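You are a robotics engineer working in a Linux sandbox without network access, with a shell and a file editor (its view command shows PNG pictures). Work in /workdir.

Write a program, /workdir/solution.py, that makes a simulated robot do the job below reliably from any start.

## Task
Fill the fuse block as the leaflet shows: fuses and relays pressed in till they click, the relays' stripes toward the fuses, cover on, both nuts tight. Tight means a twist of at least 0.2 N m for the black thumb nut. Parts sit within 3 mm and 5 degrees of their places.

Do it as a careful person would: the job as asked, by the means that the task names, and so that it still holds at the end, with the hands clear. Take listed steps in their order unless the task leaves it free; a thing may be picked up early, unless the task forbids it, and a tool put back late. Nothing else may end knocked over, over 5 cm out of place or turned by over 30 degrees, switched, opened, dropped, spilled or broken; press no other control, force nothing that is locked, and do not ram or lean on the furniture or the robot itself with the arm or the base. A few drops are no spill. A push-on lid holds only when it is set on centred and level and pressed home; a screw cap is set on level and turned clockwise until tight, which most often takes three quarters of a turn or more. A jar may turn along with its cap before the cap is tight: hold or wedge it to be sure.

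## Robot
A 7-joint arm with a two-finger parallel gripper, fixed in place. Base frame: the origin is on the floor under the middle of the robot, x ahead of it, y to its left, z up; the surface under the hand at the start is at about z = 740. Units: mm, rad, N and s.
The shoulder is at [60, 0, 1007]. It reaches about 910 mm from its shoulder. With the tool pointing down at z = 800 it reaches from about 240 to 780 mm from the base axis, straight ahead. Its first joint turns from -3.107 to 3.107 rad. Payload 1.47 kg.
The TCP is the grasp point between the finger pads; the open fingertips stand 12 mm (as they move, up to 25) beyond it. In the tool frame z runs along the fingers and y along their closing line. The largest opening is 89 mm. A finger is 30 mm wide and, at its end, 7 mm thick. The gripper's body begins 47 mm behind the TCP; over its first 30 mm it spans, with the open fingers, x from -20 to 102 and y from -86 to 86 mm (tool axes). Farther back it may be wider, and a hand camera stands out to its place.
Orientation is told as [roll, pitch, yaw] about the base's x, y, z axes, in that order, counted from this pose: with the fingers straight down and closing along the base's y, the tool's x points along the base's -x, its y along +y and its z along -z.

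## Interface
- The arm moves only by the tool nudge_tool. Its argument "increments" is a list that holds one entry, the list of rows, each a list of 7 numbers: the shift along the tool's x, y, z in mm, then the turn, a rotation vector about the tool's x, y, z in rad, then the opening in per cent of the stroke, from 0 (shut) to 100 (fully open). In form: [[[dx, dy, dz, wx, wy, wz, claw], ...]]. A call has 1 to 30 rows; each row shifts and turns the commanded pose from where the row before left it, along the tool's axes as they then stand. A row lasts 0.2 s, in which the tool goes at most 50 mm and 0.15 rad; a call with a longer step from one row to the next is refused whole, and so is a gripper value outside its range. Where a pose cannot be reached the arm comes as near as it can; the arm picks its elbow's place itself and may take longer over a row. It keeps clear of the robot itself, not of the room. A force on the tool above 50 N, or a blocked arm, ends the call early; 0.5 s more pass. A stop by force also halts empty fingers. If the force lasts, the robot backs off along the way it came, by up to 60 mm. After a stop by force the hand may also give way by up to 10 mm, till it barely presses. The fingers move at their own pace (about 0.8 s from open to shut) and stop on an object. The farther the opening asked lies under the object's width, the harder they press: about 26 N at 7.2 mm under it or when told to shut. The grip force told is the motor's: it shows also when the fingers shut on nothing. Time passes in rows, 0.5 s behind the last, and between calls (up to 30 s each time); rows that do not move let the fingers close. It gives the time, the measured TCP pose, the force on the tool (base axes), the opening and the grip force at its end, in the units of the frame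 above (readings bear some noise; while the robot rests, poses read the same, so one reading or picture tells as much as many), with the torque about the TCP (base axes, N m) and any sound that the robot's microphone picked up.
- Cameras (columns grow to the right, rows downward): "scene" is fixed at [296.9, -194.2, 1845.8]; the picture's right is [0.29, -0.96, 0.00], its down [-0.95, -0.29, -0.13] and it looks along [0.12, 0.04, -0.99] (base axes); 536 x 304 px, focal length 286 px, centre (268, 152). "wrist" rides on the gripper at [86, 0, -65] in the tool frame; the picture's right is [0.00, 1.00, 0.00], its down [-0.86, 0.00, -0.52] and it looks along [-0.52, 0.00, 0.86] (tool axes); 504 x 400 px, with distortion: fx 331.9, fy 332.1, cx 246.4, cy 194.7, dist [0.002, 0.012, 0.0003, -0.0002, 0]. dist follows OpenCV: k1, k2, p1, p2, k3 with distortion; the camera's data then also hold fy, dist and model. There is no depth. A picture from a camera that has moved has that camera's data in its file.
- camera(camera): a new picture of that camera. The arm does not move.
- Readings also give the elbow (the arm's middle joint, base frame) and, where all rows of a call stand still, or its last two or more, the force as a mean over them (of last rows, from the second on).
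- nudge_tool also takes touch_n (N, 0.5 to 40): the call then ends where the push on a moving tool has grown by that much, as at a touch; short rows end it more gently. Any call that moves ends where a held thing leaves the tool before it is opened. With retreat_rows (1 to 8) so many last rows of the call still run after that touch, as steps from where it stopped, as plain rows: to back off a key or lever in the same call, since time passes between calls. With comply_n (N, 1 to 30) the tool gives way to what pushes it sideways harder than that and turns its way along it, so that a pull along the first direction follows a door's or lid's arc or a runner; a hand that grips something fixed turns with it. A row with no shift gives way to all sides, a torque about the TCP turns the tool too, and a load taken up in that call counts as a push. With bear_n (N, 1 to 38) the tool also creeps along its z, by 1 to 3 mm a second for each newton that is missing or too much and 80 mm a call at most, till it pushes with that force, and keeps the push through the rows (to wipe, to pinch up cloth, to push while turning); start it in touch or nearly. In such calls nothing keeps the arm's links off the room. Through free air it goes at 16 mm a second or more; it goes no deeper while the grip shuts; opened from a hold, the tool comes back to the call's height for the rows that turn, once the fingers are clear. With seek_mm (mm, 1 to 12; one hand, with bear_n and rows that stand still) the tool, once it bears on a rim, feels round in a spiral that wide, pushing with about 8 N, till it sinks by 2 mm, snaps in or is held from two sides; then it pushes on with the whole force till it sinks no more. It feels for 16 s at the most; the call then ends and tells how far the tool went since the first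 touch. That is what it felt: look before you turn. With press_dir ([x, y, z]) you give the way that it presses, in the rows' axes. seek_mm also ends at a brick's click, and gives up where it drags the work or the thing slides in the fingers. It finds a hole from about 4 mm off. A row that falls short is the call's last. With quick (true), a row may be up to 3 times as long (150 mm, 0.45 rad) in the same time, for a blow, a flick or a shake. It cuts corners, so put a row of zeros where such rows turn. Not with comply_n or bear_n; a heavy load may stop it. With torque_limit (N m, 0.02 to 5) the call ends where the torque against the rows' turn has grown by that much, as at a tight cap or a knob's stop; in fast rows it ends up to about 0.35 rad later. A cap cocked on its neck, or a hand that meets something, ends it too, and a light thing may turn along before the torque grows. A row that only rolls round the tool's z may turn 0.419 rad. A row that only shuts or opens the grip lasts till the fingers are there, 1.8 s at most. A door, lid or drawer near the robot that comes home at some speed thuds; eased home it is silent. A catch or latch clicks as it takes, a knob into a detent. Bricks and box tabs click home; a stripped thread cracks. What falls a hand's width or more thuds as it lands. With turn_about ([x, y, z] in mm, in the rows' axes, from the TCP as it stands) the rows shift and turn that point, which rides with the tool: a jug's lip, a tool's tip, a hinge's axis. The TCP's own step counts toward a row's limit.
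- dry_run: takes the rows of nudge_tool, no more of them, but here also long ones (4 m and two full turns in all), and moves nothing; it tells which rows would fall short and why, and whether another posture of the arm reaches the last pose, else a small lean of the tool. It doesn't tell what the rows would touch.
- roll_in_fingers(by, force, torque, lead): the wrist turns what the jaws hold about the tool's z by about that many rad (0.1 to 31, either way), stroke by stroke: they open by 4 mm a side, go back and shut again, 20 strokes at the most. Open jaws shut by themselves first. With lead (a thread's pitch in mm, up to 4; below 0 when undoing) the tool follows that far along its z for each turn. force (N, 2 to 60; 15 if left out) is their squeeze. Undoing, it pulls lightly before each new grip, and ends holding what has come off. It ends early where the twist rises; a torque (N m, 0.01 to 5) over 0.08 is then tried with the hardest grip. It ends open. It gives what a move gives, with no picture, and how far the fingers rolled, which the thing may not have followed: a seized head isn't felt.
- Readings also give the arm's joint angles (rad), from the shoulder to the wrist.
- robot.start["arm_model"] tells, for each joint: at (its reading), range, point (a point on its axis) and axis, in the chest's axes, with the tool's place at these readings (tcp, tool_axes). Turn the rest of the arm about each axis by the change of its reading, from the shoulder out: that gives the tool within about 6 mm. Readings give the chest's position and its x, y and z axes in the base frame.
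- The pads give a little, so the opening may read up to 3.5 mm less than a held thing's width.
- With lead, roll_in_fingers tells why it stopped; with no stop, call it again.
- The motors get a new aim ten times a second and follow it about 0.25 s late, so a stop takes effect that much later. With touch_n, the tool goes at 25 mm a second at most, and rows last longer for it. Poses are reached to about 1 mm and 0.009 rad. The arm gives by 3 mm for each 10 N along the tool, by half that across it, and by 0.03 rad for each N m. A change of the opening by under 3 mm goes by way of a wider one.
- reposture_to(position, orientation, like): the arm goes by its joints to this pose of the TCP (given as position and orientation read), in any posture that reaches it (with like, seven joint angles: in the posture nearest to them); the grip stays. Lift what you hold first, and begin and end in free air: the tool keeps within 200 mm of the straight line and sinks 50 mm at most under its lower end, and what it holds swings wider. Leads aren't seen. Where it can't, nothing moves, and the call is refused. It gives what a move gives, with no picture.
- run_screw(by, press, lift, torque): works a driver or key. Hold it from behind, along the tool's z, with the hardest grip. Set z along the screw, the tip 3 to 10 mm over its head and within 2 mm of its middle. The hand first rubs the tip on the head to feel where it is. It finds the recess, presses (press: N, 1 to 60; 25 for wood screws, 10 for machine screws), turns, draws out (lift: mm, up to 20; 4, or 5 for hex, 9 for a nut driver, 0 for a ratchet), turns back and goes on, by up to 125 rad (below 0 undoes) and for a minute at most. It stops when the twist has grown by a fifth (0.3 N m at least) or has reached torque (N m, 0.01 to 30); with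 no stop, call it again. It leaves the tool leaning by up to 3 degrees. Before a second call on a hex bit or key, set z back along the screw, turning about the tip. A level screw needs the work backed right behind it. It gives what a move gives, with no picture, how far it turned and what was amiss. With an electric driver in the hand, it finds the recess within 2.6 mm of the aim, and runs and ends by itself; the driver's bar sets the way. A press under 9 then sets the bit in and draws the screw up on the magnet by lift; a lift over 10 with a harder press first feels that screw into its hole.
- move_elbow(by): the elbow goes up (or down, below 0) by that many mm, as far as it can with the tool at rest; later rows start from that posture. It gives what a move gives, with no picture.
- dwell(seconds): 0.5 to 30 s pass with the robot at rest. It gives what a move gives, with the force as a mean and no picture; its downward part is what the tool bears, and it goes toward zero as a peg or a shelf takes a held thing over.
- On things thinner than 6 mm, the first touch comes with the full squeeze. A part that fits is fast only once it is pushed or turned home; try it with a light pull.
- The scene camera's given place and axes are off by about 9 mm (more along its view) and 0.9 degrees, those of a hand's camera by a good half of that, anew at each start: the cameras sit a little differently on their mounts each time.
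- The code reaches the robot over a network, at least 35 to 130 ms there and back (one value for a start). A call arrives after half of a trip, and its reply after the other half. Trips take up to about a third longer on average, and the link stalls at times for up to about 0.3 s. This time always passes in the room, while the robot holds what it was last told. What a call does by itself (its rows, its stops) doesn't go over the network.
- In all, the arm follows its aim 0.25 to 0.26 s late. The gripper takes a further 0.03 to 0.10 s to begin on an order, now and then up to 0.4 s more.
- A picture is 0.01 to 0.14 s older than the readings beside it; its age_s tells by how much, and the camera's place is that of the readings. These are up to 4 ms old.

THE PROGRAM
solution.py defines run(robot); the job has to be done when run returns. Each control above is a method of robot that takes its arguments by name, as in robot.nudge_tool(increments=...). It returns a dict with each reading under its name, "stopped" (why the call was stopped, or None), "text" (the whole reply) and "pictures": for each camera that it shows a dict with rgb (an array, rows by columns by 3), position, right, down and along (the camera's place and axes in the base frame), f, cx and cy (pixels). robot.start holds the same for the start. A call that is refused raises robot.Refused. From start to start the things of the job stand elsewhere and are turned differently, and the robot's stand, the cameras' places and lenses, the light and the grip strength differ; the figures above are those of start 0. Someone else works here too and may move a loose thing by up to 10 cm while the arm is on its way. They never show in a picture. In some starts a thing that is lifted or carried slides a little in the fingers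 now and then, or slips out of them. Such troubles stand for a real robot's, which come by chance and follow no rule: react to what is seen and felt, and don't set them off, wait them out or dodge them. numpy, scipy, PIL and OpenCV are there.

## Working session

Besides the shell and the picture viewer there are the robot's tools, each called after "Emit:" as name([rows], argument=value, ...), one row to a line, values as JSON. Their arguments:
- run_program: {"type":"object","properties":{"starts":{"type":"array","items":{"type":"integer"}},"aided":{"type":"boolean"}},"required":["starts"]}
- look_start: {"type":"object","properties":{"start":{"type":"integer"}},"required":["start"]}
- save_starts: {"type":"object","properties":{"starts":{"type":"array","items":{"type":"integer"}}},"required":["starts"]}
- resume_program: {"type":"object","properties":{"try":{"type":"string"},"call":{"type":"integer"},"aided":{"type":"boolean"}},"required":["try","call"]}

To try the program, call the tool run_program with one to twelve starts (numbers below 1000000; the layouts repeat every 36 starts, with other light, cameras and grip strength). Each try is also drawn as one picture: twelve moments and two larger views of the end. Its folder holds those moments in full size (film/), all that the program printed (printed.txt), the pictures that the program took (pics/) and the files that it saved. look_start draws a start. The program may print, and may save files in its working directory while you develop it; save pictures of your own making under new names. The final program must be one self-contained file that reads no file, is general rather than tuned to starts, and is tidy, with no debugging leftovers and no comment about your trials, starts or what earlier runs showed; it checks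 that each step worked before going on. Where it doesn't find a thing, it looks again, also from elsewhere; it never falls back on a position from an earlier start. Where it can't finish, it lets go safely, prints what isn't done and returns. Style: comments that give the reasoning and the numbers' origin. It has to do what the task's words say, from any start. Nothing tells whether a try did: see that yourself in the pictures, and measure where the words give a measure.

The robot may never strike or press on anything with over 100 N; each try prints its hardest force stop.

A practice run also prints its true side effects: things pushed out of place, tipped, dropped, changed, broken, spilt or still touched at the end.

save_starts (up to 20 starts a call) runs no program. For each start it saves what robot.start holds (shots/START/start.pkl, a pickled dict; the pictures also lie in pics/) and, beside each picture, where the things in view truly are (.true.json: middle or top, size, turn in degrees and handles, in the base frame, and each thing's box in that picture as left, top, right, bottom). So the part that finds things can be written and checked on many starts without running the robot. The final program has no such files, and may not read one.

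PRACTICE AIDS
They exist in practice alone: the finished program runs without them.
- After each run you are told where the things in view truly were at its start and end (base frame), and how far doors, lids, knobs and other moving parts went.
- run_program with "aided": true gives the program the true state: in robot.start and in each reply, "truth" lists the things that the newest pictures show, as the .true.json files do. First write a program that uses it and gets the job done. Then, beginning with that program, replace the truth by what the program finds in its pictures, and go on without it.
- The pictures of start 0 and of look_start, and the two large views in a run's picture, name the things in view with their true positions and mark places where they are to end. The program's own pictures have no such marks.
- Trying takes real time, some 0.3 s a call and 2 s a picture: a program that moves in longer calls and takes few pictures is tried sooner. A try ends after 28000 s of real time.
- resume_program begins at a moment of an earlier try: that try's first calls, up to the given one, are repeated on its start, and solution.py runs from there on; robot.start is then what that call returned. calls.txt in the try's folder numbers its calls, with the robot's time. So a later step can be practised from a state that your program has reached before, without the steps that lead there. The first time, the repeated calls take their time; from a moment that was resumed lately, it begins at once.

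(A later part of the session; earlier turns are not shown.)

```bash
cd /workdir; cat src/75_work.py src/80_job.py
```

```text
# ---------------------------------------------------------------- handling the things

# Felt with the arm, in mm above home: the highest that a thing is stopped if it is a little off its place,
# and the highest that one rests which has found it. Then how wide to feel round for the place.
SEATS = {RELAY: (10.3, 6.8, 4), FUSE: (10.2, 6.8, 3), COVER: (9.0, 3.0, 4), NUT: (7.5, 6.8, 2.5)}
THREAD = 5.5  # mm that a nut runs down its stud
HOME = 1.8  # mm; a part that has clicked feels up to 1.5 high, one that has not 2.4 or more
PRESSES = {RELAY: (27, 36, 40), FUSE: (17, 28, 36)}  # N; a relay clicks at about 20, a fuse at about 11
# N m for each two turns of a nut: well over the 0.2 that counts as tight, and a little less if the pads slip first.
TWISTS = (0.35, 0.35, 0.35, 0.35, 0.35, 0.3, 0.3, 0.26, 0.26)


class Handler:
    """Carries out a move. Every approach ends at a light touch, and every step is checked."""

    def __init__(self, pilot, planner):
        self.pilot, self.planner, self.arm, self.bench = pilot, planner, pilot.arm, pilot.bench
        self.move = None  # the move under way, while its thing is in the fingers
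        self.held = self.first_sight = self.first_gap = None

    def perform(self, move):
        try:
            self.pick(move)
            self.deliver(move)
        except Trouble:
            self.planner.failed += [move.tool, move.end] if self.move else [move.tool]
            raise
        self.withdraw()

    def deliver(self, move):
        thing = move.thing
        self.carry(move.goal, move.end_posture)
        if move.purpose == "place":
            self.feed(move.goal)
            if thing.shape is NUT:
                self.screw(move.goal)
            self.release(move.goal)
            if thing.shape in PRESSES:
                self.press(thing)
            elif thing.shape is NUT and self.feel(thing) > 2.5:
                raise Trouble("the nut is tight before it is down")
            thing.fitted = True
        else:
            self.set_down(move.goal)

    def shove(self, shove):
        arm, thing = self.arm, shove.thing
        self.planner.shoved.append(shove.tool)
        arm.fingers(0)
        self.pilot.hover(shove.tool, posture=shove.posture)
        self.reach_down(shove.tool, 4 * shove.drag, ease=0.7 * (not shove.drag))
        start = arm.pose.p
        # Either way the move ends early if the thing jams.
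        if shove.drag:
            arm.move(arm.pose.shifted(shove.length * shove.way), pace=3, rest=0, bear_n=5, touch_n=12)
        else:
            arm.touch(shove.way, shove.length, force=8, pace=4)
        thing.pose = thing.pose.shifted((arm.pose.p - start) @ shove.way * shove.way)
        arm.move(arm.pose.shifted(4 * (EZ if shove.drag else -shove.way)), rest=0)
        self.withdraw()

    def lower(self, pose, short):
        """From a hover down to `short` mm above a pose."""
        if not self.arm.move(pose.shifted(short * EZ), pace=5, rest=0, touch_n=5):
            raise Trouble("something is in the hand's way")

    def above(self, pose):
        return self.arm.pose.p[2] - pose.p[2]

    def reach_down(self, pose, beyond, ease=0.7):
        """Brings empty fingers down to a pose or `beyond` it; if they meet the ground they ease off it."""
        arm = self.arm
        self.lower(pose, 4)
        arm.settle(pose.shifted(4 * EZ), within=0.7, tries=3)
        if arm.touch(-EZ, 4 + beyond):
            if self.above(pose) > 2.5:
                raise Trouble("the fingers do not get down far enough")
            arm.move(arm.pose.shifted(ease * EZ), rest=0)

    def pick(self, move):
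        arm, grips, thing = self.arm, move.grips, move.thing
        arm.fingers(grips.opening)
        entry = move.tool.shifted(ENTRY * grips.up)
        self.pilot.hover(entry.shifted(-ENTRY * EZ), posture=move.posture)
        if Finder([self.pilot.picture()], self.bench).misses(thing):
            raise Trouble(f"the {thing} is no longer where it was")
        self.lower(entry, 0)
        # A grip on a thin thing needs all the depth there is. The fingers grow longer as they shut.
        shallow = grips.area(*stacked([move.tool]))[0] < 150
        self.reach_down(move.tool, 3 * shallow, 0.7 + max(tip_length(grips.width) - tip_length(arm.gap), 0))
        arm.fingers(0)
        if arm.gap < 6 or grips.firm and abs(arm.gap - grips.width) > 2.5:
            arm.fingers(grips.opening)
            raise Trouble(f"the fingers missed the {thing}")
        # The pads square the thing up and centre it between them; along them it stays as it was.
        middle, across = arm.pose.inv()(grips.middle), grips.across @ arm.pose.R
        squared = Pose(middle * (1, 0, 1), turn_between(across, EY * np.sign(across[1]))) @ Pose(-middle)
        self.move, self.held, self.first_gap = move, squared @ arm.pose.inv() @ grips.pose, arm.gap
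        self.bench.things.remove(thing)
        self.first_sight = self.pilot.picture(in_hand=True) if grips.firm else None

    def check_hold(self):
        """Notices a slip by the fingers' gap, and a slide by comparing pictures. One camera cannot tell
        which way along the pads a thing slid: its weight draws it toward the tips; the rest is left to touch."""
        thing, first = self.move.thing, self.first_sight
        if self.arm.gap < 6 or first and abs(self.arm.gap - self.first_gap) > 2:
            raise Trouble(f"the {thing} slipped in the fingers")
        if first:
            now = self.pilot.picture(in_hand=True)
            if shift := slide_between(first, now, thing.shape.boxes.at(self.held)):
                sight = now.rays(now.project(self.held.p) + (0, shift))
                self.held = Pose(now.eye + (self.held.p - now.eye)[0] * sight / sight[0], self.held.R)
                self.first_sight = now

    def carry(self, goal, posture):
        self.pilot.hover(goal @ self.held.inv(), self.move.thing.shape.boxes.at(self.held), posture)
        self.check_hold()

    def set_down(self, goal):
        """Onto whatever is under the goal. A fuse's blades feel for the holder's slots, 3.6 mm wide, by hops."""
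        arm, shape = self.arm, self.move.thing.shape
        holder, corners = self.bench.fixtures[HOLDER], goal(shape.corners)
        if shape is FUSE and HOLDER.boxes.at(holder).distance(corners).min() < -4:
            sunk = holder.p[2] - corners[:, 2].min()
            self.lower(goal @ self.held.inv(), sunk + 4)
            for hop in (0, 1.6, -1.6, 3.2, -3.2, 4.8, -4.8):
                end = goal.shifted(hop * goal.R[:, 1]) @ self.held.inv()
                arm.settle(end.shifted((sunk + 3) * EZ), within=0.5)
                arm.touch(-EZ, sunk + 3, force=2.5, pace=1.5)
                if sunk - 5 < self.above(end) < sunk - 1.5:  # in the slots' mouths, but rubbing
                    arm.touch(-EZ, self.above(end), force=6, pace=1.5)
                if self.above(end) < sunk - 5:
                    return self.release(goal.shifted(-1.5 * EZ))  # it drops to the slots' floor
                arm.move(arm.pose.shifted(3 * EZ), rest=0)
            raise Trouble("the fuse does not go into the holder")
        end = goal @ self.held.inv()
        self.lower(end, 8)
        if arm.touch(-EZ, 13, force=2.5):
            arm.move(arm.pose.shifted(0.5 * EZ), rest=0)
        self.release(goal)

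    def feed(self, home):
        """Lowers the thing into its pocket or onto its stud; if it is stopped short, feels round for it."""
        arm, thing = self.arm, self.move.thing
        stopped, rests, width = SEATS[thing.shape]
        arm.sounds = ""
        self.lower(home @ self.held.inv(), stopped + 6)
        for attempt in range(3):
            end = home @ self.held.inv()
            arm.settle(end.shifted((stopped + 3) * EZ))
            arm.touch(-EZ, stopped + 6, force=4)
            if thing.shape is NUT or self.above(end) > rests - 1:
                arm.move(rest=3, bear_n=10, seek_mm=width, press_dir=(-arm.pose.R[2]).tolist())
            if self.above(end) < rests:
                return
            arm.move(arm.pose.shifted((stopped + 6 - self.above(end)) * EZ), pace=10, rest=0)
            self.check_hold()
        raise Trouble(f"the {thing} does not go into its place")

    def feel(self, thing):
        """Sets the shut fingertips lightly on a thing in its place; tells how far it stands above home."""
        arm, rests = self.arm, SEATS[thing.shape][1]
        home = Pose(thing.pose(thing.shape.half * EZ) + tip_length(0) * EZ, levelled(arm.pose.R)[0])
        arm.settle(home.shifted((rests + 6) * EZ), within=1.2, tries=3)
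        arm.fingers(0)
        if not arm.touch(-EZ, rests + 10, pace=3):
            raise Trouble(f"the {thing} is not in its place")
        return self.above(home)

    def press(self, thing):
        """Presses a part home with the shut fingertips, which cannot slide on it as the pads would."""
        arm = self.arm
        if self.feel(thing) > SEATS[thing.shape][1] + 0.8:
            raise Trouble(f"the {thing} does not sit in its pocket")
        for force in PRESSES[thing.shape]:
            if "snap" not in arm.sounds:
                arm.touch(-EZ, 30, force=force)
        if "snap" not in arm.sounds and self.feel(thing) > HOME:
            raise Trouble(f"the {thing} does not click")

    def still_home(self, move):
        """Feels once more for the part that a move has fitted."""
        self.arm.fingers(0)
        self.pilot.hover(move.end, posture=move.end_posture)
        with contextlib.suppress(Trouble):
            return self.feel(move.thing) < HOME + 1

    def screw(self, home):
        """Runs a nut down its thread, about six turns of 1 mm, till the twist has risen."""
        arm, start, wrist = self.arm, self.arm.pose, self.arm.q[6]
        for count, twist in enumerate(TWISTS, 1):
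            arm.note(arm.robot.roll_in_fingers(by=12.0, lead=1.0, torque=twist, force=20))
            arm.aim, arm.opening = arm.pose, arm.gap
            if "twist" in str(arm.reply["stopped"]):
                return
            # The hand drifts while it rolls: back over the stud, as low as the thread has taken the nut.
            # The wrist may have gone more than half a turn, so it is led back by way of the middle.
            over = (*home.p[:2], start.p[2] - min(2 * count, THREAD))
            arm.move(Pose(over, start.R @ rot((arm.q[6] - wrist) / 2 * EZ)), rest=0)
            arm.settle(Pose(over, start.R), within=0.7, tries=3)
        raise Trouble("the nut does not get tight")

    def release(self, pose):
        thing, self.move = self.move.thing, None
        self.arm.fingers(self.arm.gap + 2 * RELEASE)
        thing.pose = pose
        self.bench.things.append(thing)

    def withdraw(self):
        """Straight up from whatever the hand is at; open fingers hide least from the camera."""
        self.pilot.rise()
        self.arm.fingers(STROKE)

    def holding(self):
        return self.move and self.arm.opening == 0 and self.arm.gap > 6

    def recover(self):
        """Leaves the hand empty and the arm at ease. What it still holds goes back to where it came from."""
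        arm = self.arm
        with contextlib.suppress(Trouble):
            if self.holding():
                origin = self.move.grips.pose
                self.pilot.hover(origin @ self.held.inv(), self.move.thing.shape.boxes.at(self.held), self.move.posture)
                self.set_down(origin)
        with contextlib.suppress(Trouble):
            if self.holding():  # or else onto what is below
                arm.touch(-EZ, 150, pace=4)
        if self.move:  # it is somewhere under the hand
            pose, bench = arm.pose @ self.held, self.bench
            ground = Relief(bench.solid(), bench.table, pose.p, 10, 5).under(pose.p)
            self.release(Pose([*pose.p[:2], ground + 8], pose.R))
        self.withdraw()
        with contextlib.suppress(Trouble):
            self.pilot.retreat()


# ---------------------------------------------------------------- the job

# The leaflet's order: name, shape, paint and which of the places for that shape.
RELAY_STEPS = [(f"relay K{k + 1}", RELAY, paint, k) for k, paint in enumerate(RELAY_PAINTS)]
FUSE_STEPS = [(f"fuse F{k + 1}", FUSE, paint, k) for k, paint in enumerate(FUSE_PAINTS)]
CLOSING_STEPS = [("the cover", COVER, "grey", 0), ("the first nut", NUT, "black", 0), ("the second nut", NUT, "black", 1)]
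STEPS = RELAY_STEPS + FUSE_STEPS + CLOSING_STEPS


class Job:
    def __init__(self, robot):
        self.arm = Arm(robot)
        self.bench = Bench(self.arm.kin.shoulder)
        self.pilot = Pilot(self.arm, self.bench)
        self.planner = Planner(self.pilot, self.bench)
        self.handler = Handler(self.pilot, self.planner)
        self.done = {}  # the move that finished each step
        self.surveys = 0

    def overview(self, way, lean):
        """A picture from high above the bench, on a bearing from the shoulder."""
        tool = Pose(self.arm.kin.shoulder + 390 * heading(way) + 140 * EZ,
                    rot((way + np.pi) * EZ) @ rot(lean * EY) @ TOOL_DOWN)
        self.pilot.go(tool)
        return self.pilot.picture()

    def find_fixtures(self, aside):
        """Finds the block, the holder and the leaflet, with the overviews turned `aside`,
        and calibrates the camera on them. Returns the close views that it took."""
        bench, views = self.bench, []
        found = {BLOCK: (0, None), HOLDER: (0, None)}

        def search(way, lean):
            views.append(self.overview(way + aside, lean))
            for fixture in found:
                found[fixture] = max(found[fixture], search_fixture(fixture, views[-1], bench.table), key=lambda e: e[0])

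        # A whole pattern correlates by 0.65 or more, anything else by 0.5 at most.
        sweep = [(way, lean) for lean in (0.75, 1.0, 0.5) for way in (-0.2, 0.5, -0.9, 1.2, -1.5)]
        while sweep and found[BLOCK][0] < 0.55:
            search(*sweep.pop(0))
        if found[BLOCK][0] < 0.45:
            raise Trouble("the fuse block was not found")
        way = bearing(found[BLOCK][1].p - self.arm.kin.shoulder)
        for side in (0.35, -0.35):
            search(way + side, 0.95)
        while sweep and found[HOLDER][0] < 0.62:
            search(*sweep.pop(0))
        if found[HOLDER][0] < 0.45:
            raise Trouble("the parts holder was not found")
        bench.fixtures = {fixture: pose for fixture, (_, pose) in found.items()}
        # Before the calibration, places are up to 15 mm off.
        bench.furniture = find_leaflet(views, bench.fixtures[BLOCK], bench.table).grown(10)
        close = []
        for fixture, pose in bench.fixtures.items():
            own = []
            for distance, slant in ((260, 0.55), (230, 0.55), (260, 0.8), (230, 0.55), (260, 0.3)):
                own.append(self.pilot.look(pose.p + EZ, distance, slant, own, spin=2.5))
            bench.fixtures[fixture] = confirm_fixture(fixture, pose, own)
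            close += own
        self.calibrate(views + close)
        bench.furniture = find_leaflet(views + close, bench.fixtures[BLOCK], bench.table)
        bench.palette = Palette(block_grey(close, bench.fixtures[BLOCK]))
        return close

    def calibrate(self, views):
        bench = self.bench
        *solution, miss = calibrate(views, bench.fixtures)
        if miss > 0.5:  # a sound solution misses by about 0.2 pixels
            raise Trouble("the pictures of the block do not agree")
        bench.mount, bench.fixtures, bench.table = solution

    def survey(self, close=()):
        """Maps the mat round the block from two rows of views; each new survey looks from other places."""
        bench, views, slant = self.bench, list(close), (0.0, 0.55, 0.3)[self.surveys % 3]
        block, self.surveys = bench.fixtures[BLOCK], self.surveys + 1
        for x, ys in ((-170, (-440, -220, 0, 220, 400)), (90, (400, 220, 0, -220, -440))):
            for y in ys:
                with contextlib.suppress(Trouble):  # a corner of the mat may be out of reach
                    views.append(self.pilot.look(block((x, y, 5 - BLOCK.height)), 340, slant, views[-1:] if slant else ()))
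        if close:  # views with the fixtures off their middle tell the camera's roll from the fixtures' turn
            self.calibrate(views)
        finder, area = Finder(views, bench), (block((-60, -50, 0)), (290, 580))
        finder.update(*area)
        bench.bare = finder.bare(*area)

    def search(self, point):
        """Looks round a place, as far as a thing may have been moved or have bounced."""
        views = []
        for slant in (0.0, 0.55, 0.55, 0.3):
            views.append(self.pilot.look(point, 300, slant, views))
        Finder(views, self.bench).update(point, (150, 150))

    def measure(self, thing):
        """The thing as two or more close views show it now, or None."""
        views, point = [], thing.pose.p
        for slant in (0.55, 0.55, 0.3, 0.8):
            views.append(self.pilot.look(point, 270 if thing.shape is COVER else 190, slant, views))
            if len(views) > 1:
                finder = Finder(views, self.bench)
                gone = finder.misses(thing)
                fresh = [new for new in finder.update(point, (60, 60), thing) if new.kind == thing.kind]
                if fresh:
                    return min(fresh, key=lambda new: np.linalg.norm(new.pose.p - point))
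                if gone:
                    return None

    def find(self, kind, near):
        """A loose thing of a kind, freshly measured: the one nearest to a place."""
        bench = self.bench
        for attempt in range(9):
            known = sorted(bench.loose(kind), key=lambda thing: np.linalg.norm(thing.pose.p - near))
            # One that is missing may lie in the way, so it is sought before its twin is taken.
            if known and (attempt > 3 or len(bench.loose(kind, fitted=True)) >= KIT[kind]):
                if thing := self.measure(known[0]):
                    return thing
                self.search(known[0].pose.p)
            elif attempt % 3 == 2:  # what has fallen onto the block shows only from close by
                self.search(bench.fixtures[BLOCK].p)
            else:
                self.survey()

    def make_room(self, thing, places):
        """A move that takes away the neighbour which is in the way, or None."""
        other = self.planner.blocker(thing, places)
        other = other and self.measure(other)
        return other and (self.planner.shift(other) or self.planner.shove(other))

    def fit(self, step):
        """Takes a thing through as many moves as it needs; after any trouble it looks again."""
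        name, shape, paint, number = step
        block = self.bench.fixtures[BLOCK]
        places, thing, troubles = places_of(shape, number, block), None, 0
        for _ in range(24):
            try:
                thing = self.find((shape, paint), thing.pose.p if thing else block.p)
                if thing is None:
                    break
                move = self.planner.plan(thing, places) or self.make_room(thing, places)
                if move is None:
                    raise Trouble(f"no way to take the {thing}")
                (self.handler.shove if isinstance(move, Shove) else self.handler.perform)(move)
                if thing.fitted:
                    self.done[step] = move
                    return
            except Trouble as trouble:
                print(f"{name}: {trouble}")
                self.handler.recover()
                troubles += 1
                if troubles > 9:
                    break
        raise Trouble(f"{name} could not be fitted")

    def fill(self, steps):
        """Fits the parts of these steps and then feels over them all: one may have been pulled out by a later move."""
        for _ in range(3):
            for step in steps:
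                if step not in self.done:
                    self.fit(step)
            for step in steps:
                if not self.handler.still_home(self.done[step]):
                    print(f"{step[0]}: it has come out again")
                    self.done.pop(step).thing.fitted = False
            self.handler.withdraw()
            if all(step in self.done for step in steps):
                return
        raise Trouble("the parts do not stay in")

    def work(self):
        for aside in (0.0, 0.15, -0.15):
            try:
                self.survey(self.find_fixtures(aside))
                break
            except Trouble as trouble:
                print(f"First look: {trouble}")
        else:
            raise Trouble("the bench could not be made out")
        self.fill(RELAY_STEPS)
        self.fill(RELAY_STEPS + FUSE_STEPS)
        for step in CLOSING_STEPS:
            self.fit(step)


def run(robot):
    job = Job(robot)
    try:
        job.work()
    except Trouble as trouble:
        print(f"Stopped: {trouble}.")
    with contextlib.suppress(Trouble):
        job.handler.recover()
    left = [step[0] for step in STEPS if step not in job.done]
    print("Not done: " + ", ".join(left) if left else "All parts clicked, the cover is on and both nuts are tight.")
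```

```bash
cd /workdir; cat trace.py; tail -5 solution.py
```

```text
# ---- tracing (development only)
import pickle, time, traceback
np.set_printoptions(suppress=True,precision=1,linewidth=200)
ONLY=None
DROPS={}
_run=run
def short(t): return t[t.find('out of reach')+45:].split('\n')[0][:90]
def tilt(T): return int(round(np.degrees(np.arccos(np.clip(-T.R[2,2],-1,1)))*(1 if T.R[2,0]>-.01 else -1)))
def run(robot):
    out=open('trace.txt','w'); t0=time.time(); PICS=[]; EV=[]; S={'job':None,'tag':'','truth':None}
    def log(*a): print('%4.0f'%(time.time()-t0),*a,file=out,flush=True)
    def state(b): return dict(table=b.table,mount=(b.mount.p,b.mount.R),fix=[(p.p,p.R) for p in b.fixtures.values()],fur=(b.furniture.c,b.furniture.h,b.furniture.R),
        things=[(t.shape.name,t.paint,t.pose.p,t.pose.R,t.fitted) for t in b.things],gain=b.palette.gain if b.palette else None,n=len(PICS))
    def wrap(cls,name,before=None,after=None):
        f=getattr(cls,name)
        def g(self,*a,**k):
            if before: before(self,*a,**k)
            r=f(self,*a,**k)
            if after: after(self,r,*a,**k)
            return r
        setattr(cls,name,g)
    cam=robot.camera
    def camera(**k):
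        d=cam(**k); a=S['job'].arm; P=dict(d['pictures']['wrist']); S['truth']=d.get('truth')
        P['rgb']=cv2.imencode('.jpg',P['rgb'],[cv2.IMWRITE_JPEG_QUALITY,97,cv2.IMWRITE_JPEG_SAMPLING_FACTOR,cv2.IMWRITE_JPEG_SAMPLING_FACTOR_444])[1]
        PICS.append((S['tag'],a.pose.p,a.pose.R,a.gap,P,d.get('truth'))); return d
    robot.camera=camera
    wrap(Job,'__init__',after=lambda s,r,*a: S.update(job=s))
    def tag(t): return lambda s,*a,**k: S.update(tag=t)
    def inv(s):
        have=collections.Counter(t.kind for t in s.bench.things); return {f'{k[1]} {k[0].name}':have[k]-n for k,n in KIT.items() if have[k]!=n} or ''
    wrap(Job,'survey',tag('survey'),lambda s,r,*a: (log('survey',inv(s)),EV.append(('survey',state(s.bench),s.bench.bare))))
    wrap(Job,'search',tag('search'),lambda s,r,p: log('search',p,inv(s)))
    def fit0(s,step):
        S['step']=step[0].split()[-1]; log('==',step[0],'t=%.0f'%s.arm.reply['t'])
    wrap(Job,'fit',fit0)
    def meas0(s,th): S.update(tag='measure',n=len(PICS)); EV.append(('measure',state(s.bench),(th.shape.name,th.paint,th.pose.p,th.pose.R)))
    wrap(Job,'measure',meas0,lambda s,r,th: log(' measure #%d+%d'%(S['n'],len(PICS)-S['n']),th,*((r.pose.p,'d',r.pose.p-th.pose.p,'zax %.2f g%.2f'%(r.pose.R[2,2],r.grade)) if r else ('LOST',th.pose.p)),inv(s)))
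    def plan1(s,mv,th,*a):
        EV.append(('plan',state(s.bench),(th.shape.name,th.paint,th.pose.p,th.pose.R)))
        if not mv: return log(' plan NONE')
        if not hasattr(mv,'grips'): return log(' plan shove',tilt(mv.tool),mv.way,mv.length,'DRAG' if mv.drag else '')
        g=mv.grips; log(' plan %s w%.0f%s%s %d>%d A%d c%.1f'%(mv.purpose,g.width,'' if g.firm else ' rough',' tight' if g.opening<g.width+5 else '',tilt(mv.tool),tilt(mv.end),g.area(*stacked([mv.tool]))[0],mv.cost),mv.goal.p)
    wrap(Planner,'plan',after=plan1)
    def judged(s,r,th):
        if len(s.clues)==1: S['hover']='hover %.2f/%.2f'%r
    wrap(Finder,'judge',after=judged)
    def intool(s):
        if not S['truth']: return ''
        t=min(S['truth'],key=lambda t:np.linalg.norm(np.array(t['centre'])-s.arm.pose((0,0,25)))); c=s.move.thing.shape.corners
        return 'true-held',s.arm.pose.inv()(np.array(t['centre'])+(.5,.9,.6))-s.held((c.min(0)+c.max(0))/2),'tilt',t['tilt']
    def pick1(s,r,mv):
        log('  pick #%d'%(len(PICS)-1),S.get('hover'),'e',s.arm.pose.p-mv.tool.p,'gap',s.arm.gap,*(intool(s) if mv.grips.firm else ()))
        EV.append(('sight',len(PICS)-1,s.move.thing.shape.name,s.move.thing.paint,(s.held.p,s.held.R),None,0,1))
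    wrap(Handler,'pick',tag('pick'),pick1)
    def hold1(s,r):
        if s.first_sight: log('  hold #%d'%(len(PICS)-1),'SLID %s'%(s.held.p-S['held'].p) if s.held is not S['held'] else '',*intool(s))
    wrap(Handler,'check_hold',lambda s: S.update(held=s.held),hold1)
    def ref(h,pose): S['ref']=pose
    wrap(Handler,'feed',lambda s,home: S.update(ref=lambda: home@s.held.inv(),tag='feed'))
    wrap(Handler,'set_down',lambda s,goal: S.update(ref=lambda: goal@s.held.inv(),tag='down'))
    wrap(Handler,'shove',lambda s,mv: S.update(ref=lambda: mv.tool))
    wrap(Handler,'feel',lambda s,th: S.update(ref=lambda: Pose(th.pose(th.shape.half*EZ)+tip_length(0)*EZ)))
    wrap(Handler,'pick',lambda s,mv: S.update(ref=lambda: mv.tool))
    def moved(s,r,*a,**k):
        st=str(s.reply['stopped'] or '')
        if 'bear_n' in k or k.get('touch_n') and (not r or k['pace']<=4):
            log('   ','seek' if 'bear_n' in k else 'touch%.0f'%k['touch_n'],s.pose.p-S['ref']().p,'' if not r else 'free',s.reply.get('heard') or '',st[17:60] if 'bear_n' in k else '' if 'as much as' in st or r else 'CUT '+(st[:100] or short(s.reply['text'])))
        elif not r: log('    CUT',st[:150] or short(s.reply['text']))
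        elif s.reply.get('heard'): log('    heard',s.reply['heard'])
    wrap(Arm,'move',after=moved)
    def noted(s,r,reply):
        if 'fingers rolled' in reply: log('    roll',reply['fingers rolled'],reply['stopped'],s.pose.p-S['ref']().p,reply.get('heard') or '')
        elif S.get('swing') and (reply['stopped'] or reply.get('heard')): log('    SWING',reply['stopped'],reply.get('heard'))
    wrap(Arm,'note',after=noted)
    wrap(Arm,'swing',lambda s,*a: S.update(swing=1),lambda s,r,*a: S.update(swing=0))
    def tr0(s,*a): S.update(swing=0); log('  TROUBLE',*a)
    Trouble.__init__=tr0
    wrap(Handler,'recover',lambda s: log('  recover gap',s.arm.gap,s.arm.pose.p))
    carry0,swing0=Handler.carry,Arm.swing; S['moves']=collections.Counter()
    def carry(s,goal,posture):
        key=(S['step'],s.move.purpose); S['moves'][key]+=1; f=DROPS.get(key,[])
        if S['moves'][key]<=len(f):
            f=f[S['moves'][key]-1]; end=goal@s.held.inv(); a=s.arm; T=Pose(a.pose.p+f*(end.p-a.pose.p),a.pose.R@rot(min(f,1)*rotvec(a.pose.R.T@end.R)))
            s.pilot.hover(T,s.move.thing.shape.boxes.at(s.held)); a.fingers(a.gap+8); a.move(a.pose.shifted(25*EZ),rest=2); a.fingers(0); log('  DROPPED at',a.pose.p); raise Trouble('dropped')
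        carry0(s,goal,posture)
    Handler.carry=carry
    if ONLY is not None:
        keep=[STEPS[k] for k in ONLY]
        for L in (STEPS,RELAY_STEPS,FUSE_STEPS,CLOSING_STEPS): L[:]=[s for s in L if s in keep]
    wrap(Handler,'still_home',after=lambda s,r,mv: log('  home?',mv.thing,r,'%.1f'%(s.arm.pose.p-S['ref']().p)[2]))
    rep=robot.reposture_to
    def reposture_to(**k):
        try: return rep(**k)
        except robot.Refused as e: log('    REFUSED',S['job'].arm.q,np.array(k['like']),str(e)[:60]); raise
    robot.reposture_to=reposture_to
    try: _run(robot)
    except Exception: log(traceback.format_exc()); raise
    finally:
        log('end t=%.0f pics %d'%(S['job'].arm.reply['t'],len(PICS))); EV.append(('end',state(S['job'].bench)))
        pickle.dump((PICS,EV),open('trace.pkl','wb')); pickle.dump({k:v for k,v in robot.start.items() if k!='pictures'},open('start.pkl','wb'))
    try: _run(robot)
    except Exception: log(traceback.format_exc()); raise
    finally:
        log('end t=%.0f pics %d'%(S['job'].arm.reply['t'],len(PICS))); EV.append(('end',state(S['job'].bench)))
        pickle.dump((PICS,EV),open('trace.pkl','wb')); pickle.dump({k:v for k,v in robot.start.items() if k!='pictures'},open('start.pkl','wb'))
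```

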